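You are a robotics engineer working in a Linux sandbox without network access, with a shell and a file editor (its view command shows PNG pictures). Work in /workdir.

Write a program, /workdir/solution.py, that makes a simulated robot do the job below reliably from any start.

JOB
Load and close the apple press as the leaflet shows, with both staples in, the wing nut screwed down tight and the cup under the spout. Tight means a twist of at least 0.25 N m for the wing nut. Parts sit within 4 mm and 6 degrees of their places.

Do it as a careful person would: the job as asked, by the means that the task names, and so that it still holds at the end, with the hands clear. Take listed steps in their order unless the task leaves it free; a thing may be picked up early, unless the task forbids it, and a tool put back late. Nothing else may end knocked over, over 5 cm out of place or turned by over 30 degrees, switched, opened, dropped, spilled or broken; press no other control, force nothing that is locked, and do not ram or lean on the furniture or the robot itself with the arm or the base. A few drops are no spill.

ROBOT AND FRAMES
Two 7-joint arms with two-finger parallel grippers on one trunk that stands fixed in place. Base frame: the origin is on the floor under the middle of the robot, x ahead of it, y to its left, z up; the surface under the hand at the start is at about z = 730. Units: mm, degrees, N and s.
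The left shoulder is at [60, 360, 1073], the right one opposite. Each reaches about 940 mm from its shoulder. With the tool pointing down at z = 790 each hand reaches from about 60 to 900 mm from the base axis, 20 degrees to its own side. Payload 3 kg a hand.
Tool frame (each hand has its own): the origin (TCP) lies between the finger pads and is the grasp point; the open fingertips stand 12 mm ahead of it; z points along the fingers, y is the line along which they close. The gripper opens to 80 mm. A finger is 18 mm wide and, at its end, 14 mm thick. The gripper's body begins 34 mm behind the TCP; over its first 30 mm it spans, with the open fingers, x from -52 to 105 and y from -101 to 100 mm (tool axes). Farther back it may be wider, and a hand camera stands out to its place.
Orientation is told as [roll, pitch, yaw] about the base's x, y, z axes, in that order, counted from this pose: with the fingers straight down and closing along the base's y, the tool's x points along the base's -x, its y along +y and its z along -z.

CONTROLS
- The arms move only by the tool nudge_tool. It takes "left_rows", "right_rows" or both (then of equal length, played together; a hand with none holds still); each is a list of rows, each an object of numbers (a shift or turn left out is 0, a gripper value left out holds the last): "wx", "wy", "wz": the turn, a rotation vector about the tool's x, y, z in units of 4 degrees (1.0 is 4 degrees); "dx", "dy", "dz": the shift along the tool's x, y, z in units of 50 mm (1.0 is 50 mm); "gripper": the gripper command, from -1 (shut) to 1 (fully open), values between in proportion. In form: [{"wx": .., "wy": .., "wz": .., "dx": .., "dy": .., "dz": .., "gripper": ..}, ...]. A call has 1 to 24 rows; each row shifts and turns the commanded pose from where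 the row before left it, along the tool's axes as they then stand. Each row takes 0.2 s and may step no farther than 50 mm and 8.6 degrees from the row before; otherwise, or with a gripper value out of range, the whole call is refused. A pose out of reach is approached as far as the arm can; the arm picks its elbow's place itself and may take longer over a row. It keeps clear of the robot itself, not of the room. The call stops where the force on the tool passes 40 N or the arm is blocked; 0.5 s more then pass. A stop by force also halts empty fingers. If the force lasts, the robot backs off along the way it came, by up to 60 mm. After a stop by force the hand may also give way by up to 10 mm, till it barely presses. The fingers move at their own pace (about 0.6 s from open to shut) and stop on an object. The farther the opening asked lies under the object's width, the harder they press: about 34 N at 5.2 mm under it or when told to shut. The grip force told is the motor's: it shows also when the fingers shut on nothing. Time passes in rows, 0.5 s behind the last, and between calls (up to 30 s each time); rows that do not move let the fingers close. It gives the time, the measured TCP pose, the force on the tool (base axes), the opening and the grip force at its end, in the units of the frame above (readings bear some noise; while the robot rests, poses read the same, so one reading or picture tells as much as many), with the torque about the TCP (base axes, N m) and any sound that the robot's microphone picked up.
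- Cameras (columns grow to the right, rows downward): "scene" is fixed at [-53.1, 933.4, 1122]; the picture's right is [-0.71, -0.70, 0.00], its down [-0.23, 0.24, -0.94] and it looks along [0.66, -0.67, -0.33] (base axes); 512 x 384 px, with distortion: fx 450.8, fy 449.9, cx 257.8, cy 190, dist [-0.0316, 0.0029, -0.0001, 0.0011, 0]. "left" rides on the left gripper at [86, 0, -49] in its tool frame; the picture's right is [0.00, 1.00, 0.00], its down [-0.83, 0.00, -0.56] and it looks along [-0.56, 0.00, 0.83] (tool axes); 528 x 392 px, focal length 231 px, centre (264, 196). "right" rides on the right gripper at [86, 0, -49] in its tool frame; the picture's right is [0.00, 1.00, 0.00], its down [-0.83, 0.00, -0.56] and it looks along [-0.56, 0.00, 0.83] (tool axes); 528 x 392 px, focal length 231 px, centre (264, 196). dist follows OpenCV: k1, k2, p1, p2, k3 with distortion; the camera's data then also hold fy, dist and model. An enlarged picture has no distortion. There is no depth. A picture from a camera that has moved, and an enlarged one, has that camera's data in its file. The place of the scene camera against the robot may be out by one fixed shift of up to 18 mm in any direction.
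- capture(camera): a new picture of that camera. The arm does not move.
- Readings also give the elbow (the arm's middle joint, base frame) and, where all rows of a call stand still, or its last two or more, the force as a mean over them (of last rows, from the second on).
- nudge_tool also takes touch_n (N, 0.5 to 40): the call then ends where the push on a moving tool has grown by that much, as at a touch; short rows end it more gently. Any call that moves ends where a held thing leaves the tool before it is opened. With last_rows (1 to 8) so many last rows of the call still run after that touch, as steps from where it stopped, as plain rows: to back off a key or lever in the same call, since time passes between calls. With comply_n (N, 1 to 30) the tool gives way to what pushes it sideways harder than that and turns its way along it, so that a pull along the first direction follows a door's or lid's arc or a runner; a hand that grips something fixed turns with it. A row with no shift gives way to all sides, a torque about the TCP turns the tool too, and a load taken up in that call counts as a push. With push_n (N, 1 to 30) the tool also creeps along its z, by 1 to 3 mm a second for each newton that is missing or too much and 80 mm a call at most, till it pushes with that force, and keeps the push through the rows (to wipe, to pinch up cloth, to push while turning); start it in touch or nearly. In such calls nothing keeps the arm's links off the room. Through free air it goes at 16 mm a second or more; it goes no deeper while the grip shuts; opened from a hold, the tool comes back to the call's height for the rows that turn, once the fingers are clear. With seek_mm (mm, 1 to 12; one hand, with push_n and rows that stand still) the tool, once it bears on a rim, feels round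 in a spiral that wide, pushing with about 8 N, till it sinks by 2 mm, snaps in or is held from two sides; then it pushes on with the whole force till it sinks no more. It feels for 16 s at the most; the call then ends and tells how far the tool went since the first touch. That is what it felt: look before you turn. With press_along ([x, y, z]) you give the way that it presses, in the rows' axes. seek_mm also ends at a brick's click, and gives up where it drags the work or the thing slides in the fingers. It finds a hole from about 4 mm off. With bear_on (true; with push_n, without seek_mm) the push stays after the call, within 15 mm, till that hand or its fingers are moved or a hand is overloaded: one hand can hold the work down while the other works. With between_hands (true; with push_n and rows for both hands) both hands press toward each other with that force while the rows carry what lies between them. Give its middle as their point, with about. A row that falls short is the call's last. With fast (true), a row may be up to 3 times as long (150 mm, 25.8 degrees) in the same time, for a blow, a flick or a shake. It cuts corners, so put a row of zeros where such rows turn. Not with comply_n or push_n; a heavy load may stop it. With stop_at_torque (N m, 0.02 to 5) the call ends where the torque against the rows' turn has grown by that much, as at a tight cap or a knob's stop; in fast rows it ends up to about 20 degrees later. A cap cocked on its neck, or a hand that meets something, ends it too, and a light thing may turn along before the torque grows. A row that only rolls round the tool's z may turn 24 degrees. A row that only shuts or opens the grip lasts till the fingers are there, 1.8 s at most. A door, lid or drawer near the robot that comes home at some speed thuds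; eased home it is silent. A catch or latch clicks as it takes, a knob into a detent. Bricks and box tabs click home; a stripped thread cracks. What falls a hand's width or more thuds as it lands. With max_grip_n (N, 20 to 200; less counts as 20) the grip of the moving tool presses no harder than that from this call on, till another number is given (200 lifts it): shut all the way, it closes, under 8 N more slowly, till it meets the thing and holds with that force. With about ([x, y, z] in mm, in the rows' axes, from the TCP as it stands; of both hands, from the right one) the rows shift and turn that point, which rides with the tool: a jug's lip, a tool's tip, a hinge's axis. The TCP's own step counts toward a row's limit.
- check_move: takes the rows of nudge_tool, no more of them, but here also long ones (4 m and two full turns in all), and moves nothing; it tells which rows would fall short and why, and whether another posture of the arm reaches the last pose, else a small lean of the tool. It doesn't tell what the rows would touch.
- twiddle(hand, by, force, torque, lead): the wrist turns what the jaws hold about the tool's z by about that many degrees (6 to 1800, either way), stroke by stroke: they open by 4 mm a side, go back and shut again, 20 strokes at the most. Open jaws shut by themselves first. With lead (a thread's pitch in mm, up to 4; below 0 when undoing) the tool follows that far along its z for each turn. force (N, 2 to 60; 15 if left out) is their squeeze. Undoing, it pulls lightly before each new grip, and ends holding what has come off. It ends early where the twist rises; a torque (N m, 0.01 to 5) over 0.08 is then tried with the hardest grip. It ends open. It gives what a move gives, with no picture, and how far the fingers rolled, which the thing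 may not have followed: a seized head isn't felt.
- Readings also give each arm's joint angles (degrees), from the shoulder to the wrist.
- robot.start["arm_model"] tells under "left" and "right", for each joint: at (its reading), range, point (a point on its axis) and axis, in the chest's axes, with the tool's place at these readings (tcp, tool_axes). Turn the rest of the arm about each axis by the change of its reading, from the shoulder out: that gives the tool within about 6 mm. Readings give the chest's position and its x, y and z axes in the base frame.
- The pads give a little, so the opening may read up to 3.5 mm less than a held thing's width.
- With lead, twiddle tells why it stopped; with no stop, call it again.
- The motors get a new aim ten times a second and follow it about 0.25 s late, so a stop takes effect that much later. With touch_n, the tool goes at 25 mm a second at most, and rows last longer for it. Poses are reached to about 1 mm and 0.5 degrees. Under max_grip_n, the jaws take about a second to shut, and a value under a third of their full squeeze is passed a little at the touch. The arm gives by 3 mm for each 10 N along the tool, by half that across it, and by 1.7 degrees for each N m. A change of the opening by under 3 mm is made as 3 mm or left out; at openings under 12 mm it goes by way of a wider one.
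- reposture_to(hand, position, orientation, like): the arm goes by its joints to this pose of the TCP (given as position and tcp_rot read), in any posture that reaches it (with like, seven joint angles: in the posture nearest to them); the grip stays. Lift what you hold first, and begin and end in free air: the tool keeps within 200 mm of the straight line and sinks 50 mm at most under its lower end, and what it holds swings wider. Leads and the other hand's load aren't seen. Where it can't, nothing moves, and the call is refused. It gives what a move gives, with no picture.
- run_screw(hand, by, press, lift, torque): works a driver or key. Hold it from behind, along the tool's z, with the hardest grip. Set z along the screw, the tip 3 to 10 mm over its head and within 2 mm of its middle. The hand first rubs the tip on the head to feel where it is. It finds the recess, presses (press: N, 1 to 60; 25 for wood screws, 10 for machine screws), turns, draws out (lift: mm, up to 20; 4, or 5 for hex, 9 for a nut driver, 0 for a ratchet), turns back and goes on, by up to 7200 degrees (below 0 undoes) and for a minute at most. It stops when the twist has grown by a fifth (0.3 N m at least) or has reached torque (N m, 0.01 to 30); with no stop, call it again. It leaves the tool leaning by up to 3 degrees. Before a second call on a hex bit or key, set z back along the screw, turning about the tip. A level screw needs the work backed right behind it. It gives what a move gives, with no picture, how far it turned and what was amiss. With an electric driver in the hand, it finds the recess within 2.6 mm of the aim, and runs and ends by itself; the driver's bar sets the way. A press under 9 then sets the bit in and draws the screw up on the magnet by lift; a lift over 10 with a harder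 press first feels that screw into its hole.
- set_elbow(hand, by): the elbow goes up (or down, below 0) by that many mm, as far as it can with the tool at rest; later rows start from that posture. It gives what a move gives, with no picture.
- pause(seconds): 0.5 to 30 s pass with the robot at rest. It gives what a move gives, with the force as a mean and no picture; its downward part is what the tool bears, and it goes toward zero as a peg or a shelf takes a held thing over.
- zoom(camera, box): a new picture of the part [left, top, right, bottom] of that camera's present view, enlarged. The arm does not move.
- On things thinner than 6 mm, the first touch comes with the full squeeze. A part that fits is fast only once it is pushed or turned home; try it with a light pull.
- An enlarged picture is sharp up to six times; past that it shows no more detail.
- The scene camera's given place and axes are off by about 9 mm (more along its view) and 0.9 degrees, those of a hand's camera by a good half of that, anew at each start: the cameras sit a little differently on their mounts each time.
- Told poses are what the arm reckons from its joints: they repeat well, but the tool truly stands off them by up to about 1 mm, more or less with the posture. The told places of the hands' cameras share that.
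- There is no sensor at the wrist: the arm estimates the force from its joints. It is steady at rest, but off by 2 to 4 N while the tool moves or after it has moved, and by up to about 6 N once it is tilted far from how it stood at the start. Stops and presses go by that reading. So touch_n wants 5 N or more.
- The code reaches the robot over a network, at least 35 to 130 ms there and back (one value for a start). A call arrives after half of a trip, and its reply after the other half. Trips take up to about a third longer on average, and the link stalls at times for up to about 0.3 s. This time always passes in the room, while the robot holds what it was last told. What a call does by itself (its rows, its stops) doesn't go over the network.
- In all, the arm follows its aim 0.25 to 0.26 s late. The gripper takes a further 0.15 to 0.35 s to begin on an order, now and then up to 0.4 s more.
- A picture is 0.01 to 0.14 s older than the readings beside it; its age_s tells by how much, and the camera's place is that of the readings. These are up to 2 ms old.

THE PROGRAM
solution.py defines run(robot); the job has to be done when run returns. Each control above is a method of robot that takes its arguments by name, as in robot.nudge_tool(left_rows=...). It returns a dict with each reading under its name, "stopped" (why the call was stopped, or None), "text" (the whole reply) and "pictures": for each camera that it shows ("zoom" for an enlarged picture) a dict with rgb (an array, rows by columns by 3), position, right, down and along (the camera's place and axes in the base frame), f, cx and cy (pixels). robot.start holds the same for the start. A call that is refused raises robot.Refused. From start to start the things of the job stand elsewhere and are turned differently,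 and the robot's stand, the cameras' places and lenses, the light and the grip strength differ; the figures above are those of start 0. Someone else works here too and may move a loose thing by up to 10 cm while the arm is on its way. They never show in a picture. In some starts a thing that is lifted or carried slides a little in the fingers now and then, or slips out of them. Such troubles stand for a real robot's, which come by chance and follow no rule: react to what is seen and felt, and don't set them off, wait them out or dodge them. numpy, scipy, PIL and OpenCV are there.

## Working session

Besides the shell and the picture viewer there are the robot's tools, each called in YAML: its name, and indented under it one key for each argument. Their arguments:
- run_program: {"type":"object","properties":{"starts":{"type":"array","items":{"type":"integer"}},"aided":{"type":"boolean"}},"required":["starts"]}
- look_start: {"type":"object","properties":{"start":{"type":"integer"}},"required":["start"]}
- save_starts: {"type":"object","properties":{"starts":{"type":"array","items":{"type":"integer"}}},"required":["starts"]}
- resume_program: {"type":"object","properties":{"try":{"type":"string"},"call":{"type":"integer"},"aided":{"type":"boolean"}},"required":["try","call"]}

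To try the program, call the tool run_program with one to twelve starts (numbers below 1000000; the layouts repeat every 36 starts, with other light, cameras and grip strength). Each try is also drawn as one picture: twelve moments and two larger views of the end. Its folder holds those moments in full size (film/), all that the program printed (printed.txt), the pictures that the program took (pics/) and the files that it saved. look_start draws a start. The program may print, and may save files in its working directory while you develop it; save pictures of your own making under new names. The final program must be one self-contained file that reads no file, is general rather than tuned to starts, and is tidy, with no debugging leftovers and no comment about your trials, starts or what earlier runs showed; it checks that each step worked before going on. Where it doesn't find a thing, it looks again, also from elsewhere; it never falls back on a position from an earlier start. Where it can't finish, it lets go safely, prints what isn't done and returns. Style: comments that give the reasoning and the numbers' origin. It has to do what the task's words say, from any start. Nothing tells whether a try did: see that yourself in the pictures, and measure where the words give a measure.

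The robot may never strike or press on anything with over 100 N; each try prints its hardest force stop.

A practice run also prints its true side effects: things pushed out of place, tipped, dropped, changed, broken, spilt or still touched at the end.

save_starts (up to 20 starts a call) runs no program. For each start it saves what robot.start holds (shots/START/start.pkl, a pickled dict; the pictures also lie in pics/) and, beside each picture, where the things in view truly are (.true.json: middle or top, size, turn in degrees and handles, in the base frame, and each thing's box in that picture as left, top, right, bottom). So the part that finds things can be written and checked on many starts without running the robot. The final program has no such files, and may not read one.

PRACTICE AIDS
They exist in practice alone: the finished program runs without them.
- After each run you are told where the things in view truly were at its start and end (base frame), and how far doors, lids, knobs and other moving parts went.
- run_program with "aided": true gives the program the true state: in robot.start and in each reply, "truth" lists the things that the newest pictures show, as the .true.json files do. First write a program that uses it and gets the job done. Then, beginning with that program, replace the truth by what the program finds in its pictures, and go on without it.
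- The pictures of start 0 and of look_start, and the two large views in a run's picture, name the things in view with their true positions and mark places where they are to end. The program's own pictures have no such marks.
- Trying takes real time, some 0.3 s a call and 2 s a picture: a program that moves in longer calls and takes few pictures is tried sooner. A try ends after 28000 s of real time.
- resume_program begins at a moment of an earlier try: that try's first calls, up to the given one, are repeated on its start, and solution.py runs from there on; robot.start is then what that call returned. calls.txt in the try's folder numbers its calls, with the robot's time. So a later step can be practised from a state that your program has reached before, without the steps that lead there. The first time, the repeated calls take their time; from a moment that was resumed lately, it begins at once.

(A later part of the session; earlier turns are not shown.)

```bash
cd /workdir; cat dev/src/30_planning.py
```

```text
# ---------------------------------------------------------------- reach and room

WRIST = 207.0  # behind the TCP, from the arm's model
# Balls of 62 mm radius cover wrist and forearm with some 10 mm to spare:
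# so far towards the elbow, and so far to the side of its shell.
BULK, BALLS = 62.0, np.array([(0, 0), (0, 70), (75, 70), (150, 40), (220, 0), (300, 0)])
IMPOSSIBLE = 50.0  # the cost of a frame that the arm cannot reach


class Arm:
    """The arm's kinematics from robot.start["arm_model"], for many postures at a time."""

    def __init__(self, start, hand):
        model = start["arm_model"][hand]
        chest = frame(start["chest position"], np.array(start["chest axes"]).T)
        self.at = np.array(model["at"], float)
        self.low, self.high = np.array(model["range"], float).T
        self.low[3] = 36  # the elbow's bend at which the arm is fully stretched
        self.points = apply(chest, model["point"])
        self.axes = np.array(model["axis"]) @ chest[:3, :3].T
        self.axes /= norm(self.axes, axis=1)[:, None]
        self.tool = chest @ frame(model["tcp"], Rotation.from_matrix(np.array(model["tool_axes"]).T).as_matrix())
        self.shoulder = self.points[0]
        self.balls = BALLS * [-1, 1] * np.sign(self.axes[4] @ (self.points[5] - self.points[3]))  # the arms are mirrored
        self.columns = np.array([apply(chest, start["arm_model"][side]["point"][0])[:2] for side in HANDS])
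        self.easy = np.array([0, 10, 0, 110, 0, 70, (self.low[6] + self.high[6]) / 2])

    def forward(self, joints):
        """The tool's frame, and a point and the direction of each joint's axis."""
        turn, shift = np.tile(np.eye(3), (len(joints), 1, 1)), np.zeros((len(joints), 3))
        points, axes = [], []
        for point, axis, angle in zip(self.points, self.axes, np.radians(joints - self.at).T):
            points.append(turn @ point + shift)
            axes.append(turn @ axis)
            cross = np.cross(np.eye(3), axis)
            turn = turn @ (np.eye(3) + np.sin(angle)[:, None, None] * cross
                           + (1 - np.cos(angle))[:, None, None] * (cross @ cross))
            shift = points[-1] - turn @ point
        tool = np.tile(np.eye(4), (len(joints), 1, 1))
        tool[:, :3, :3], tool[:, :3, 3] = turn @ self.tool[:3, :3], turn @ self.tool[:3, 3] + shift
        return tool, np.stack(points, 1), np.stack(axes, 1)

    def clear(self, tools):
        """Whether hand and wrist keep off the columns, 180 mm thick, that the two arms stand on."""
        probes = np.array([[0, 100, -70], [0, -100, -70], [110, 0, -50], [0, 0, -WRIST], [0, 0, -WRIST - 70]])
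        points = np.einsum("nij,kj->nki", tools[:, :2, :3], probes) + tools[:, None, :2, 3]
        return (norm(points[:, :, None] - self.columns, axis=3).min(2) > [135, 135, 135, 195, 185]).all(1)

    def approach(self, joints, goals, rounds, relax=0.0):
        """Damped least squares towards the goals; relax eases the posture meanwhile.

        Gives the joints and what is left of the way in mm (a degree counts as 5 mm).
        """
        for left in range(rounds, -1, -1):
            tool, points, axes = self.forward(joints)
            turn = Rotation.from_matrix(goals[:, :3, :3] @ tool[:, :3, :3].transpose(0, 2, 1)).as_rotvec()
            error = np.hstack([(goals[:, :3, 3] - tool[:, :3, 3]) / 300, turn])
            if left == 0:
                return joints, np.where(self.clear(goals), 300 * norm(error, axis=1), np.inf)
            jacobian = np.concatenate([np.cross(axes, tool[:, None, :3, 3] - points) / 300, axes], 2)
            stuck = np.minimum(joints - self.low, self.high - joints) < 0.5
            pull = np.zeros_like(joints)
            if left > 3:
                near = np.clip(25 - (joints - self.low), 0, 25) - np.clip(25 - (self.high - joints), 0, 25)
                pull = relax * np.radians((self.easy - joints) * [0.1, 0.3, 1, 0, 0.15, 0.1, 0] + near)
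            weighted = jacobian * np.where(stuck, 0.1, 1)[..., None]
            wanted = error - np.einsum("nji,nj->ni", jacobian, pull)
            gram = jacobian.transpose(0, 2, 1) @ weighted + 3e-4 * np.eye(6)
            step = np.degrees(pull + (weighted @ np.linalg.solve(gram, wanted[..., None]))[..., 0])
            step *= np.minimum(1, 20 / (np.abs(step).max(1, keepdims=True) + 1e-9))
            joints = np.clip(joints + step, self.low, self.high)

    def strain(self, joints, miss, relief):
        """0 for an easy posture, more near the joints' ends or with the forearm near a thing, else infinite."""
        room = np.minimum(joints - self.low, self.high - joints)
        tight = (np.clip(1 - room / [25, 25, 25, 22, 25, 25, 25], 0, 1) ** 2).max(1)
        elbow_out = np.abs(np.sin(np.radians(joints[:, 1])) * np.sin(np.radians(joints[:, 2])))
        _, points, axes = self.forward(joints)
        gap = relief.distance(points[:, 5, None] + self.balls @ axes[:, 4:6]).min(1) - BULK
        near = 3 * np.clip(1 - gap / 45, 0, 1) ** 2 + np.clip(10 - gap, 0, 14)
        cost = 3 * tight + 1.5 * elbow_out + (joints[:, 4] / 120) ** 2 + near
        return np.where((miss < 1.5) & (room.min(1) > 1.5) & (gap > -4), cost, np.inf)

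    def solve(self, goals, relief):
        """An elbow-up posture for each goal, and its strain."""
        goals = np.asarray(goals)
        wrist = goals[:, :3, 3] - WRIST * goals[:, :3, 2] - self.shoulder
        bearing = np.degrees(np.arctan2(wrist[:, 1], wrist[:, 0]))
        heading = np.degrees(np.arctan2(-goals[:, 0, 1], goals[:, 1, 1]))
        seed = np.tile(self.easy, (len(goals), 1))
        seed[:, 0] = bearing * np.sign(self.axes[0, 2])
        seed[:, 6] += wrap((heading - bearing) * np.sign(self.axes[6, 2]) - self.easy[6])
        joints, miss = self.approach(np.clip(seed, self.low + 5, self.high - 5), goals, 30, relax=0.3)
        return joints, self.strain(joints, miss, relief)

    def follow(self, joints, paths, relief):
        """The last postures and all strains along paths of frames, moving as little as the robot's control does."""
        joints, strains = np.broadcast_to(joints, (len(paths), 7)), []
        for goals in np.asarray(paths).transpose(1, 0, 2, 3):
            joints, miss = self.approach(joints, goals, 3)
            strains.append(self.strain(joints, miss, relief))
        return joints, np.stack(strains, 1)

    def best_way(self, joints, start, path, relief, load):
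        """The easiest way from start to a path that the arm then follows: its cost, its frames, the last posture."""
        ways, costs = zip(*ways_over(relief, start, path[0], load))
        postures, strains = self.follow(joints, [way + path for way in ways], relief)
        beyond = np.isinf(strains)
        strains[beyond] = 0
        costs = costs + IMPOSSIBLE * beyond.sum(1) + strains[:, -len(path):].max(1) + 0.3 * strains.max(1)
        best = costs.argmin()
        return costs[best], ways[best], postures[best]

    def roll_room(self, joints):
        """How far the tool can still roll forwards about its z, till the last joint is 30 degrees from its end."""
        forwards = self.axes[6] @ self.tool[:3, 2] > 0
        return (self.high[6] - joints[6] if forwards else joints[6] - self.low[6]) - 30

    def gate(self, pose):
        """A frame turned like this one, within easy reach and 110 mm above the screw."""
        wrist = (pose[:3, 3] - WRIST * pose[:3, 2] - self.shoulder)[:2]
        pull = wrist * (np.clip(norm(wrist), 330, 520) / norm(wrist) - 1)
        return shifted(at_height(pose, TABLE + SCREW_TOP + 110), *pull)


class Relief:
    """The heights of all things over a grid. Grips come and go vertically, so this is all they need."""

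    CELL = 2.0
    CORNER = np.array([-200.0, -1100.0])
    SHAPE = (750, 1250)

    def __init__(self, things):
        self.heights = np.full(self.SHAPE, TABLE, np.float32)
        self.grown = {}
        for thing in things:
            for solid in thing.kind.shape.solids:
                self.add(solid, thing.pose)
        self.tree = cKDTree(np.vstack([np.zeros((0, 3))] + [apply(thing.pose, thing.kind.points) for thing in things]))

    def add(self, solid, pose):
        cells = (apply(pose, solid.corners)[:, :2] - self.CORNER) / self.CELL
        low = np.clip(np.floor(cells.min(0)).astype(int), 0, self.SHAPE)
        high = np.clip(np.ceil(cells.max(0)).astype(int) + 1, 0, self.SHAPE)
        grid = np.mgrid[low[0]:high[0], low[1]:high[1]].transpose(1, 2, 0) * self.CELL + self.CORNER
        planes = solid.planes @ inv(pose)
        level = -(grid @ planes[:, :2].T + planes[:, 3]) / (planes[:, 2] + 1e-9)
        top, bottom = level[..., planes[:, 2] >= -1e-9].min(-1), level[..., planes[:, 2] < -1e-9].max(-1)
        patch = self.heights[low[0]:high[0], low[1]:high[1]]
        np.maximum(patch, np.where(top >= bottom, top, 0), out=patch, casting="unsafe")

    def distance(self, points):
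        """How far the points are from the table or the nearest thing."""
        return np.minimum(self.tree.query(points, distance_upper_bound=2 * BULK)[0], points[..., 2] - TABLE)

    def under(self, points, margin):
        """The greatest height within margin of each point, sideways."""
        if margin not in self.grown:
            size = 2 * int(round(margin / self.CELL)) + 1
            self.grown[margin] = cv2.dilate(self.heights, cv2.getStructuringElement(cv2.MORPH_ELLIPSE, (size, size)))
        cells = np.clip(np.rint((points[..., :2] - self.CORNER) / self.CELL), 0, np.subtract(self.SHAPE, 1)).astype(int)
        return self.grown[margin][cells[..., 0], cells[..., 1]]

    def clearance(self, poses, points, margin):
        """For each pose, how high its points stay above all that is within margin of them sideways."""
        return np.array([(moved[:, 2] - self.under(moved, margin)).min() for moved in (apply(pose, points) for pose in poses)])

    def crowding(self, tool, opening):
        """0 where the hand has ample room, more where it has little, infinite where it does not fit."""
        if (self.clearance([tool], finger_points(opening), 0)[0] < 0.5
                or self.clearance([tool], HOUSING_POINTS, 2)[0] < 2):
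            return np.inf
        tight = [self.clearance([tool], finger_points(opening), 2)[0] < 0.5,
                 self.clearance([tool], HOUSING_POINTS, 6)[0] < 4,
                 self.clearance([tool], HOUSING_POINTS, 12)[0] < 4]
        return float(np.dot(tight, [1.0, 1.0, 0.4]))


# ---------------------------------------------------------------- planning a transfer

HOVER = 60.0  # the look before a grip is taken from this far above it
LIFT = 40.0  # a part is lifted straight by this much; that draws a staple out of its holder
RELEASE = 8.0  # the jaws open by this much to let go
OPENINGS = (26.0, 12.0)  # and by this much more than the part's width to take it
DETOUR = 2.5  # the cost of putting a part down on the way, on the scale of strain and crowding
AWKWARD = 6.5  # a detour is weighed once the straight transfer costs more than this
DESPERATE = 16.0  # and dragging once that does too
MEETING_POINTS = ((490, -60, TABLE + 180), (490, -30, TABLE + 280), (490, 0, TABLE + 380))  # both arms reach here
WAIT = 220.0  # the hands wait this far back from where they meet
# A way at best stays above the tallest loose part wherever that may stand. For more cost it
# goes as high as the screw, for the forearm's sake, or hugs the table, for the reach's.
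FLOORS = ((TABLE + BASKET_HEIGHT, 0.0), (TABLE + SCREW_TOP, 0.3), (TABLE, 0.8))


class Goal:
    """A pose for a part and the way in to it: on the table, or at a place, riding with the stand."""

    def __init__(self, pose, place=None, stand=None):
        self.own, self.place, self.stand = pose, place, stand
        self.entry, self.rise, self.fall = (place.entry, place.rise, place.fall) if place else ((0, 0), LIFT, 0.0)

    def at(self, x=0.0, y=0.0, z=0.0):
        return (self.stand.pose if self.place else np.eye(4)) @ shifted(self.own, x, y, z)

    def above(self):
        return self.at(z=self.rise)

    def outside(self):
        return self.at(*self.entry, self.rise)

    def crowding(self, grip, relief):
        """The worst crowding of the hand where it lets go and on its level way in."""
        cost = relief.crowding(self.at(z=self.fall) @ grip.tool, min(grip.span + RELEASE, 80))
        for share in np.linspace(1, 0, int(norm(self.entry) / 8), endpoint=False):
            if np.isfinite(cost):
                cost = max(cost, relief.crowding(self.at(*share * np.array(self.entry), self.rise) @ grip.tool, grip.span))
        return cost

    def paths(self, start, grip, load, relief):
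        """The tool's paths from a grip at start to the release, with their costs."""
        for way, cost in ways_over(relief, shifted(start, z=LIFT), self.outside() @ grip.tool, load):
            yield [*way, self.above() @ grip.tool, self.at() @ grip.tool], cost


class Drag(Goal):
    """A pose to which a part is drawn over the table, by shut fingers that bear on its top."""

    def paths(self, start, grip, load, relief):
        path = [between(start, self.at() @ grip.tool, share) for share in np.linspace(0.1, 1, 10)]
        if all(np.isfinite(relief.crowding(tool, 0)) for tool in path):
            yield path, 0.0


class Meeting(Goal):
    """A pose in the air at which the other hand takes a part over, to carry it onward to a goal or the table."""

    def __init__(self, pose, giving, hand, grip, onward):
        super().__init__(pose)
        self.hand, self.grip, self.onward = hand, grip, onward
        self.back = -WAIT * (pose @ giving.tool)[:3, 2]

    def above(self):
        return self.at(*self.back / 2)

    def outside(self):
        return self.at(*self.back)


@dataclass
class Plan:
    """One transfer: a hand takes a thing with a grip and carries it to a goal."""

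    hand: str
    thing: Thing
    grip: Grip
    opening: float
    goal: Goal
    cost: float
    strain: float = 0.0
    joints: np.ndarray = None  # at the start of the path
    path: list = None  # of the tool, from above the grip to the release


def ways_over(relief, start, end, load):
    """Ways up, across and down again, with their costs.

    They turn either way round and keep the hand and the points of its load 16 mm clear of all things.
    """
    points = np.vstack([HOUSING_POINTS, load])
    short = yaw_of(frame(axes=end[:3, :3] @ start[:3, :3].T))
    for turn in [short] + [short - np.sign(short) * 360] * int(abs(short) > 25):
        rest = frame(end[:3, 3], rot([0, 0, -turn]) @ end[:3, :3])
        line = [between(start, rest, share) for share in np.linspace(0, 1, 49)]
        line = [frame(pose[:3, 3], rot([0, 0, k / 48 * turn]) @ pose[:3, :3]) for k, pose in enumerate(line)]
        gaps = relief.clearance(line, points, 16)
        lowest = np.array([(points @ pose[2, :3]).min() + pose[2, 3] for pose in line])
        for floor, cost in FLOORS:
            heights = np.array(line)[:, 2, 3] + np.maximum(16 - np.minimum(gaps, lowest - floor), 0)
< truncated lines 280-289 >
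...old, in the tool's frame."""
    return np.vstack([apply(held, kind.points), finger_points(width)])


def backed(tool, distance):
    return tool @ frame((0, 0, -distance))


def hands_clash(first, first_width, second, second_width, margin):
    """Whether two hands on one part come within margin of each other, also while one opens and backs away."""
    near = HOUSING_POINTS[HOUSING_POINTS[:, 2] > -130]
    for still, still_width, moving, width in ((first, first_width, second, second_width),
                                              (second, second_width, first, first_width)):
        for back, extra in ((0, 0), (0, OPENINGS[1]), (12, OPENINGS[1]), (30, OPENINGS[1]), (60, OPENINGS[1])):
            points = apply(inv(still) @ backed(moving, back), np.vstack([near, finger_points(width + extra)]))
            if in_hand(points, still_width, margin).any():
                return True
    return False


@cache
def go_together(giving, taking):
    return not hands_clash(giving.tool, giving.width, taking.tool, taking.width, 5.0)


class Planner:
    """Picks hand, grip and way. A choice is a pair of a hand and a grip."""

    def __init__(self, arms):
        self.arms = arms

    def choose(self, things, parts, goals, table):
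        """Plans that bring one of the parts to one of the goals, or a stage towards it."""
        kind, everything = parts[0].kind, Relief(things)
        direct = self.gives(goals, kind.upright.choices, Relief(besides(things, *parts)))
        plans, stages = [], {}
        for part in parts:
            relief = Relief(besides(things, part))
            takes = {(hand, grip): take for (hand, grip), take in self.takes([part.pose], part.rest.choices, everything)[0].items()
                     if not grip.skew or relief.clearance([grip.swung(part.pose)], kind.points, 4)[0] > -1}
            gives = direct if part.rest is kind.upright else self.meetings(part, direct, relief)
            plans += self.route(self.pair(part, takes, gives), relief)
            stages[part] = takes, gives, relief
        if min((plan.cost for plan in plans), default=np.inf) > AWKWARD:
            plans += [plan for part in parts for plan in self.via_table(part, *stages[part], table)]
        if direct and min((plan.cost for plan in plans), default=np.inf) > DESPERATE:
            plans += [plan for part in parts for plan in self.drags(part, stages[part][2], everything, table)]
        return plans

    def strains(self, choices, tools, relief):
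        """For each choice, the worst strain among its tool frames."""
        strains = np.full(len(choices), np.inf)
        for hand, arm in self.arms.items():
            own = [i for i, choice in enumerate(choices) if choice[0] == hand]
            if own:
                _, each = arm.solve(np.concatenate([tools[i] for i in own]), relief)
                strains[own] = each.reshape(len(own), -1).max(1)
        return strains

    def takes(self, poses, choices, relief):
        """For a part at each of the poses, {choice: (opening, cost)} of the choices that fit."""
        options, tools = [], []
        for index, pose in enumerate(poses):
            fits = {grip: self.opening(pose, grip, relief) for grip in {grip: None for _, grip in choices}}
            for choice in choices:
                if fits[choice[1]]:
                    options.append((index, choice, *fits[choice[1]]))
                    tools.append([shifted(pose @ choice[1].tool, z=z) for z in (0, HOVER)])
        found = [{} for _ in poses]
        for (index, choice, opening, cost), strain in zip(options, self.strains([o[1] for o in options], tools, relief)):
            if np.isfinite(strain):
                found[index][choice] = opening, cost + strain
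        return found

    @staticmethod
    def opening(pose, grip, relief):
        """The widest opening with which the grip fits, and its cost; None if it does not fit."""
        for extra in OPENINGS:
            opening = min(80.0, grip.span + extra) if grip.width else 0.0
            cost = relief.crowding(pose @ grip.tool, opening)
            if np.isfinite(cost):
                return opening, grip.cost + cost + (OPENINGS[0] - extra) / 20
        return None

    def gives(self, goals, choices, relief):
        """{choice: [(goal, cost)]} of the choices that can put a part down at one of the goals."""
        options, tools = [], []
        for goal in goals:
            fits = {grip: goal.crowding(grip, relief) for grip in {grip: None for _, grip in choices}
                    if grip.exact or not goal.place}
            for choice in choices:
                if np.isfinite(fits.get(choice[1], np.inf)):
                    options.append((choice, goal, fits[choice[1]]))
                    tools.append([goal.at() @ choice[1].tool, shifted(goal.outside() @ choice[1].tool, z=20)])
        found = {}
        for (choice, goal, cost), strain in zip(options, self.strains([o[0] for o in options], tools, relief)):
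            if np.isfinite(strain):
                found.setdefault(choice, []).append((goal, cost + strain))
        return found

    @staticmethod
    def pair(thing, takes, gives):
        return [Plan(choice[0], thing, choice[1], opening, goal, cost + more)
                for choice, (opening, cost) in takes.items() for goal, more in gives.get(choice, [])]

    def route(self, plans, relief, tries=20):
        """Those of the cheapest plans for one thing whose whole path the arm can follow."""
        routed = []
        for hand, arm in self.arms.items():
            tried = []
            for plan in sorted((plan for plan in plans if plan.hand == hand), key=lambda plan: plan.cost)[:tries]:
                take = plan.thing.pose @ plan.grip.tool
                load = load_of(plan.thing.kind, inv(plan.grip.tool), plan.grip.span)
                tried += [replace(plan, cost=plan.cost + cost, path=[shifted(take, z=HOVER), take, *path])
                          for path, cost in plan.goal.paths(take, plan.grip, load, relief)]
            if tried:
                starts, _ = arm.solve([plan.path[0] for plan in tried], relief)
                strains = arm.follow(starts, [plan.path for plan in tried], relief)[1].max(1)
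                routed += [replace(plan, joints=start, strain=strain, cost=plan.cost + strain)
                           for plan, start, strain in zip(tried, starts, strains) if np.isfinite(strain)]
        return routed

    def via_table(self, thing, takes, gives, relief, table):
        """The first legs of transfers in which the thing is put down on a free spot and taken anew."""
        onward = {choice: min(cost for _, cost in found) for choice, found in gives.items()}
        first = best_choices({choice: cost for choice, (_, cost) in takes.items()})
        goals, later = table_goals(thing.kind, thing.rest, relief, table), {}
        for goal, retakes in zip(goals, self.takes([goal.at() for goal in goals], best_choices(onward), relief)):
            if thing.rest is STAPLE.upright:
                later[goal] = 4 * DETOUR  # it falls over there, and has to be handed over
            elif retakes:
                later[goal] = DETOUR * (1 + thing.detours) + min(cost + onward[choice] for choice, (_, cost) in retakes.items())
        plans = self.pair(thing, takes, self.gives(list(later), first, relief))
        return self.route([replace(plan, cost=plan.cost + later[plan.goal]) for plan in plans], relief)

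    def drags(self, thing, relief, everything, table):
        """Plans that draw a thing over the table to where a grip fits it."""
        shape, middle = thing.kind.shape, thing.middle()
        corners = apply(thing.pose, shape.corners)
        length = max((thing.pose[:3, :3] * np.ptp(shape.corners, axis=0)).T * [1, 1, 0], key=norm)
        ways = np.array([rot([0, 0, turn]) @ length for turn in range(0, 360, 30)]) / norm(length)
        # The first 15 mm are not checked: the thing may touch what it has come to lie against.
        moves = [(k, shifted(thing.pose, *ways[k] * far)) for k, far in itertools.product(range(12), (30, 60, 100))
                 if relief.clearance([shifted(thing.pose, *ways[k] * step) for step in range(15, far + 10, 10)],
                                     thing.kind.points, 2).min() > -1
                 and cv2.pointPolygonTest(np.float32(table), (middle + ways[k] * far)[:2], True) > shape.radius]
        retakes = self.takes([pose for _, pose in moves], thing.rest.choices, relief)
        foot, plans = corners[corners[:, 2] < corners[:, 2].min() + 8], []
        for spot in middle + np.outer([0, 0.3, -0.3], length):
            top = Relief([thing]).under(spot, 10)
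            # The thing tips unless its foot reaches ahead of the push and its weight by the friction (0.45) times the height.
            ahead = ((foot - (2 * spot + middle) / 3) @ ways.T).max(0)
            grips = [Grip(*spot[:2], top + 1, heading, lean, 0, norm(spot - middle) / 30)
                     for heading, lean in itertools.product(range(0, 360, 30), (0, -20, 20, -40, 40)) if ahead.min() > 0]
            for grip in grips:
                grip.tool, grip.rest = inv(thing.pose) @ grip.tool, thing.rest
            takes = self.takes([thing.pose], list(itertools.product(HANDS, grips)), everything)[0]
            goals = [(Drag(pose), DETOUR * (3 + thing.detours) + min(cost for _, cost in found.values()))
                     for (k, pose), found in zip(moves, retakes) if found and ahead[k] > 0.45 * (top - TABLE)]
            plans += self.pair(thing, takes, dict.fromkeys(takes, goals))
        return self.route(plans, relief, tries=100)

    def free_spot(self, hand, grip, thing, relief, table):
        """A goal on the table for a thing that is held already."""
        found = self.gives(table_goals(thing.kind, grip.rest, relief, table), [(hand, grip)], relief).get((hand, grip))
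        if not found:
            raise Trouble(f"there is no room to put the {thing.kind.name} down", thing)
        return min(found, key=lambda option: option[1] + sum(apart(option[0].at(), thing.pose) / np.array([300, 120])))[0]

    def meetings(self, part, direct, relief):
        """Like gives, for a part that has tipped over.

        One hand cannot right it so near the table. So it hands the part over in the air, and
        the other takes it with a grip for the upright part: at best one that reaches a goal directly.
        """
        alone = Thing(part.kind, upright(0, 0, TABLE + 200, 0))
        onward, own = {}, Relief([alone])
        for hand, grip in part.kind.upright.choices:
            if grip.exact and ((hand, grip) in direct or part.kind is not STAPLE) and self.opening(alone.pose, grip, own):
                goal, cost = min(direct.get((hand, grip), [(None, DETOUR + 3)]), key=lambda option: option[1])
                onward[hand, grip] = goal, grip.cost + cost
        ranked, options = sorted(onward, key=lambda choice: onward[choice][1]), []
        for hand, grip in (choice for choice in part.rest.choices if choice[1].exact):
            for taker in itertools.islice((other for other in ranked if other[0] != hand and go_together(grip, other[1])), 3):
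                goal, cost = onward[taker]
                options += [((hand, grip), Meeting(pose, grip, *taker, goal), cost + (pose[2, 3] - TABLE) / 250)
                            for pose in meeting_poses(**{hand: grip.tool, taker[0]: taker[1].tool})]
        costs = np.array([cost for _, _, cost in options])
        for choices in ([choice for choice, _, _ in options], [(meeting.hand, meeting.grip) for _, meeting, _ in options]):
            tools = [meeting.at() @ grip.tool for (_, meeting, _), (_, grip) in zip(options, choices)]
            costs += self.strains(choices, [[tool, backed(tool, WAIT)] for tool in tools], relief)
        found = {}
        for index in np.argsort(costs)[:np.isfinite(costs).sum()]:
            choice, meeting, _ = options[index]
            tools = (backed(meeting.at() @ grip.tool, back) for grip in (choice[1], meeting.grip) for back in (0, WAIT / 2))
            if len(found.get(choice, [])) < 2 and relief.clearance(tools, HOUSING_POINTS, 16).min() > 25:
                found.setdefault(choice, []).append((meeting, costs[index]))
        return found

    def viewpoints(self, point, relief, count=4):
        """A hand, and frames from which its camera sees the point from sides that differ."""
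        tools = [frame(point, tool_axes(heading, lean)) @ frame(-CAMERA[:3, 3] - distance * SIGHT)
                 for heading, lean, distance in itertools.product(range(-180, 180, 30), (0, -18, 25), (250, 340))]
        tools = np.array(tools)[relief.clearance(tools, np.vstack([HOUSING_POINTS, finger_points(80)]), 16) > 40]
        sights, tours = tools[:, :3, :3] @ SIGHT, []
        for hand, arm in self.arms.items():
            costs = arm.solve(tools, relief)[1] + norm(tools[:, :3, 3] - point, axis=1) / 100
            chosen, total = [], 0.0
            while len(chosen) < count and np.isfinite(costs).any():
                chosen.append(costs.argmin())
                total += costs.min()
                costs = costs + 8 * np.exp(-(norm(sights - sights[chosen[-1]], axis=1) / 0.45) ** 2)
            tours.append((total if chosen else np.inf, hand, sorted(set(chosen))))
        _, hand, chosen = min(tours)
        return hand, tools[chosen]


def meeting_poses(left, right):
    """Poses for a part at which two hands, given in its frame, come from their own sides."""
    across = Rotation.align_vectors([[0, 1, 0]], [right[:3, 2] - left[:3, 2]])[0].as_matrix()
    for spin, point in itertools.product(range(0, 360, 30), MEETING_POINTS):
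        axes = rot([0, spin, 0]) @ across
        if axes[2] @ left[:3, 2] < 0.1:
            yield frame(point, axes) @ frame(-(left[:3, 3] + right[:3, 3]) / 2)


def best_choices(costs, count=6):
    """The cheapest few choices of each hand."""
    ranked = sorted(costs, key=costs.get)
    return [choice for hand in HANDS for choice in [choice for choice in ranked if choice[0] == hand][:count]]


def table_goals(kind, rest, relief, table, count=20):
    """Goals all ways round on spots within the table's outline, spread out and with the most room."""
    free, radius = np.zeros(Relief.SHAPE, np.uint8), kind.shape.radius
    cv2.fillConvexPoly(free, np.int32((table - Relief.CORNER) / Relief.CELL)[:, ::-1].copy(), 1)
    room = np.minimum(cv2.distanceTransform(free * (relief.heights <= TABLE), cv2.DIST_L2, 5) * Relief.CELL, radius + 90)
    spots = []
    while len(spots) < count and room.max() > radius + 12:
        i, j = np.unravel_index(room.argmax(), room.shape)
        spots.append(np.array([i, j]) * Relief.CELL + Relief.CORNER)
        cv2.circle(room, (int(j), int(i)), int(110 / Relief.CELL), 0, -1)
    return [Goal(rest.at(*spot, TABLE, yaw)) for spot in spots for yaw in range(0, rest.period or 30, 30)]
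```

```bash
cd /workdir; sed -n 278,292p dev/src/30_planning.py; cat dev/src/40_hands.py
```

```text
        for floor, cost in FLOORS:
            heights = np.array(line)[:, 2, 3] + np.maximum(16 - np.minimum(gaps, lowest - floor), 0)
            # Every fourth frame is kept, as high as its neighbours need; the way does not dip in between.
            knots = np.maximum(np.array(line)[::4, 2, 3],
                               maximum_filter1d(np.where(heights > np.array(line)[:, 2, 3], heights, 0), 9)[::4])
            hump = np.minimum(np.maximum.accumulate(knots), np.maximum.accumulate(knots[::-1])[::-1])
            way = [at_height(pose, z) for pose, z in zip(line[::4], hump)]
            yield [between(start, way[0], 0.5), *way, between(way[-1], end, 0.5), end], cost + abs(turn) / 360


def load_of(kind, held, width):
    """The points of the fingers and of what they hold, in the tool's frame."""
    return np.vstack([apply(held, kind.points), finger_points(width)])




# ---------------------------------------------------------------- moving the hands

class Link:
    """The robot, with the latest of each reading."""

    def __init__(self, robot):
        self.robot, self.readings = robot, dict(robot.start)

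    def call(self, tool, **arguments):
        try:
            reply = getattr(self.robot, tool)(**arguments)
        except self.robot.Refused as refusal:
            raise Trouble(f"{tool} was refused: {refusal}") from None
        self.readings.update(reply)
        return reply


def rows_along(start, way, step, turn):
    """Rows from start through the frames of the way, at most step mm and turn degrees each."""
    rows = []
    for goal in way:
        distance, angle = apart(start, goal)
        count = int(np.ceil(max(distance / step, angle / turn, 1e-6)))
        poses = [between(start, goal, k / count) for k in range(count + 1)]
        for before, after in zip(poses, poses[1:]):
            change = inv(before) @ after
            values = map(float, [*change[:3, 3] / 50, *rotvec(change[:3, :3]) / 4])
            rows.append(dict(zip(("dx", "dy", "dz", "wx", "wy", "wz"), values)))
        start = goal
    return rows


class Hand:
    TOUCH = 7.0  # clear of the 2 to 4 N by which the force of a moving arm is off

    def __init__(self, link, name):
        self.link, self.name = link, name
        self.arm, self.camera = Arm(link.readings, name), Camera()
        self.thing, self.grip, self.held = None, None, None  # what it holds, how, and that thing's frame in the tool's

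    def reading(self, key):
        return np.array(self.link.readings[f"{self.name}_{key}"], float)

    @property
    def pose(self):
        axes = Rotation.from_euler("xyz", self.reading("tcp_rot"), degrees=True).as_matrix() @ DOWN
        return frame(self.reading("position"), axes)

    @property
    def joints(self):
        return self.reading("joint angles")

    @property
    def width(self):
        return float(self.reading("grip_width"))

    def load(self):
        return load_of(self.thing.kind, self.held, self.width) if self.thing else finger_points(80)

    def tool_for(self, pose):
        """The tool's frame that puts the held thing at this pose."""
        return pose @ inv(self.held)

    def look(self):
        picture = self.link.call("capture", camera=self.name)["pictures"][self.name]
        self.check_hold()
        return View(picture, self.camera, self.pose, self.width)

    def play(self, rows, **options):
        """Plays any number of rows and tells why they stopped, if they did."""
        for first in range(0, len(rows), 24):
            stopped = self.link.call("nudge_tool", **{f"{self.name}_rows": rows[first:first + 24]}, **options)["stopped"]
            self.check_hold("left the tool" in (stopped or ""))
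            if stopped:
                return stopped
        return None

    def check_hold(self, slipped=False):
        if self.thing:
            self.thing.pose = self.pose @ self.held
            if slipped or self.width < 2:
                thing, self.thing = self.thing, None
                raise Lost(thing, "slipped out of the fingers")

    def move(self, *way, step=40.0, turn=8.0, **options):
        stopped = self.play(rows_along(self.pose, way, step, turn), **options)
        distance, angle = apart(self.pose, way[-1])
        if stopped or distance > 8 or angle > 3:
            raise Trouble(f"the {self.name} hand ended {distance:.0f} mm short ({stopped or 'out of reach'})")

    def feel(self, goal, step=5.0, touch=TOUCH):
        """Moves gently towards the goal and tells whether something was touched on the way."""
        return bool(self.play(rows_along(self.pose, [goal], step, 2.0), touch_n=touch))

    def settle(self, goal):
        """The joints stick by up to 1 mm; a few more steps take that out."""
        for _ in range(3):
            distance, angle = apart(self.pose, goal)
            if distance < 0.45 and angle < 0.35:
                return
            self.move(goal, step=10.0, turn=3.0)

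    def reaches(self, way):
        reply = self.link.call("check_move", **{f"{self.name}_rows": rows_along(self.pose, way, 1000.0, 90.0)})
        return "every row is in reach" in reply["text"]

    def reposture(self, goal, joints):
        angles = Rotation.from_matrix(goal[:3, :3] @ DOWN).as_euler("xyz", degrees=True)
        self.link.call("reposture_to", hand=self.name, position=goal[:3, 3].tolist(),
                       orientation=angles.tolist(), like=joints.tolist())
        self.check_hold()

    def jaws(self, opening):
        self.play([{"gripper": float(np.clip(opening / 40 - 1, -1, 1))}])

    def roll(self, angle, step, **options):
        count = int(np.ceil(abs(angle) / step))
        return self.play([{"wz": float(angle / count / 4)}] * count, **options)

    def come_to(self, thing, grip):
        """Feels the last of the way to a grip. Beside a flat part the fingertips may just touch the table."""
        tool = thing.pose @ grip.tool
        if not self.feel(tool):
            self.settle(tool)
        elif apart(self.pose, tool)[0] > 2.5:
            raise Trouble(f"the {self.name} hand touched something on its way to the {thing.kind.name}", thing)

    def grasp(self, thing, grip):
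        self.jaws(0)
        slack = 4 if grip.exact else 9
        if not grip.width - slack < self.width < grip.span + slack:
            raise Trouble(f"the jaws shut to {self.width:.0f} mm on the {thing.kind.name}, not to {grip.width:.0f}", thing)
        self.thing, self.grip, self.held = thing, grip, inv(self.pose) @ thing.pose

    def draw(self, goal):
        """Slides what lies under the shut fingers along; the pads have more friction than the table."""
        rows = [{}] * 5 + rows_along(self.pose, [at_height(goal, self.pose[2, 3])], 5.0, 2.0)
        self.play(rows, push_n=8, press_along=(-self.pose[2, :3]).tolist())
        self.move(shifted(self.pose, z=HOVER), step=15.0)

    def lower(self, pose, fall=0.0):
        """Lowers the held part by feel to about this pose and tells whether it got down there."""
        tool = self.tool_for(pose)
        if not (self.pose[2, 3] > tool[2, 3] + fall + 7 and self.feel(shifted(tool, z=fall + 6), step=4.0)):
            self.feel(shifted(tool, z=-10), step=1.2)
        return self.pose[2, 3] - tool[2, 3] < fall + 2.8

    def let_go(self, by):
        self.thing = None
        self.jaws(self.width + by)
```

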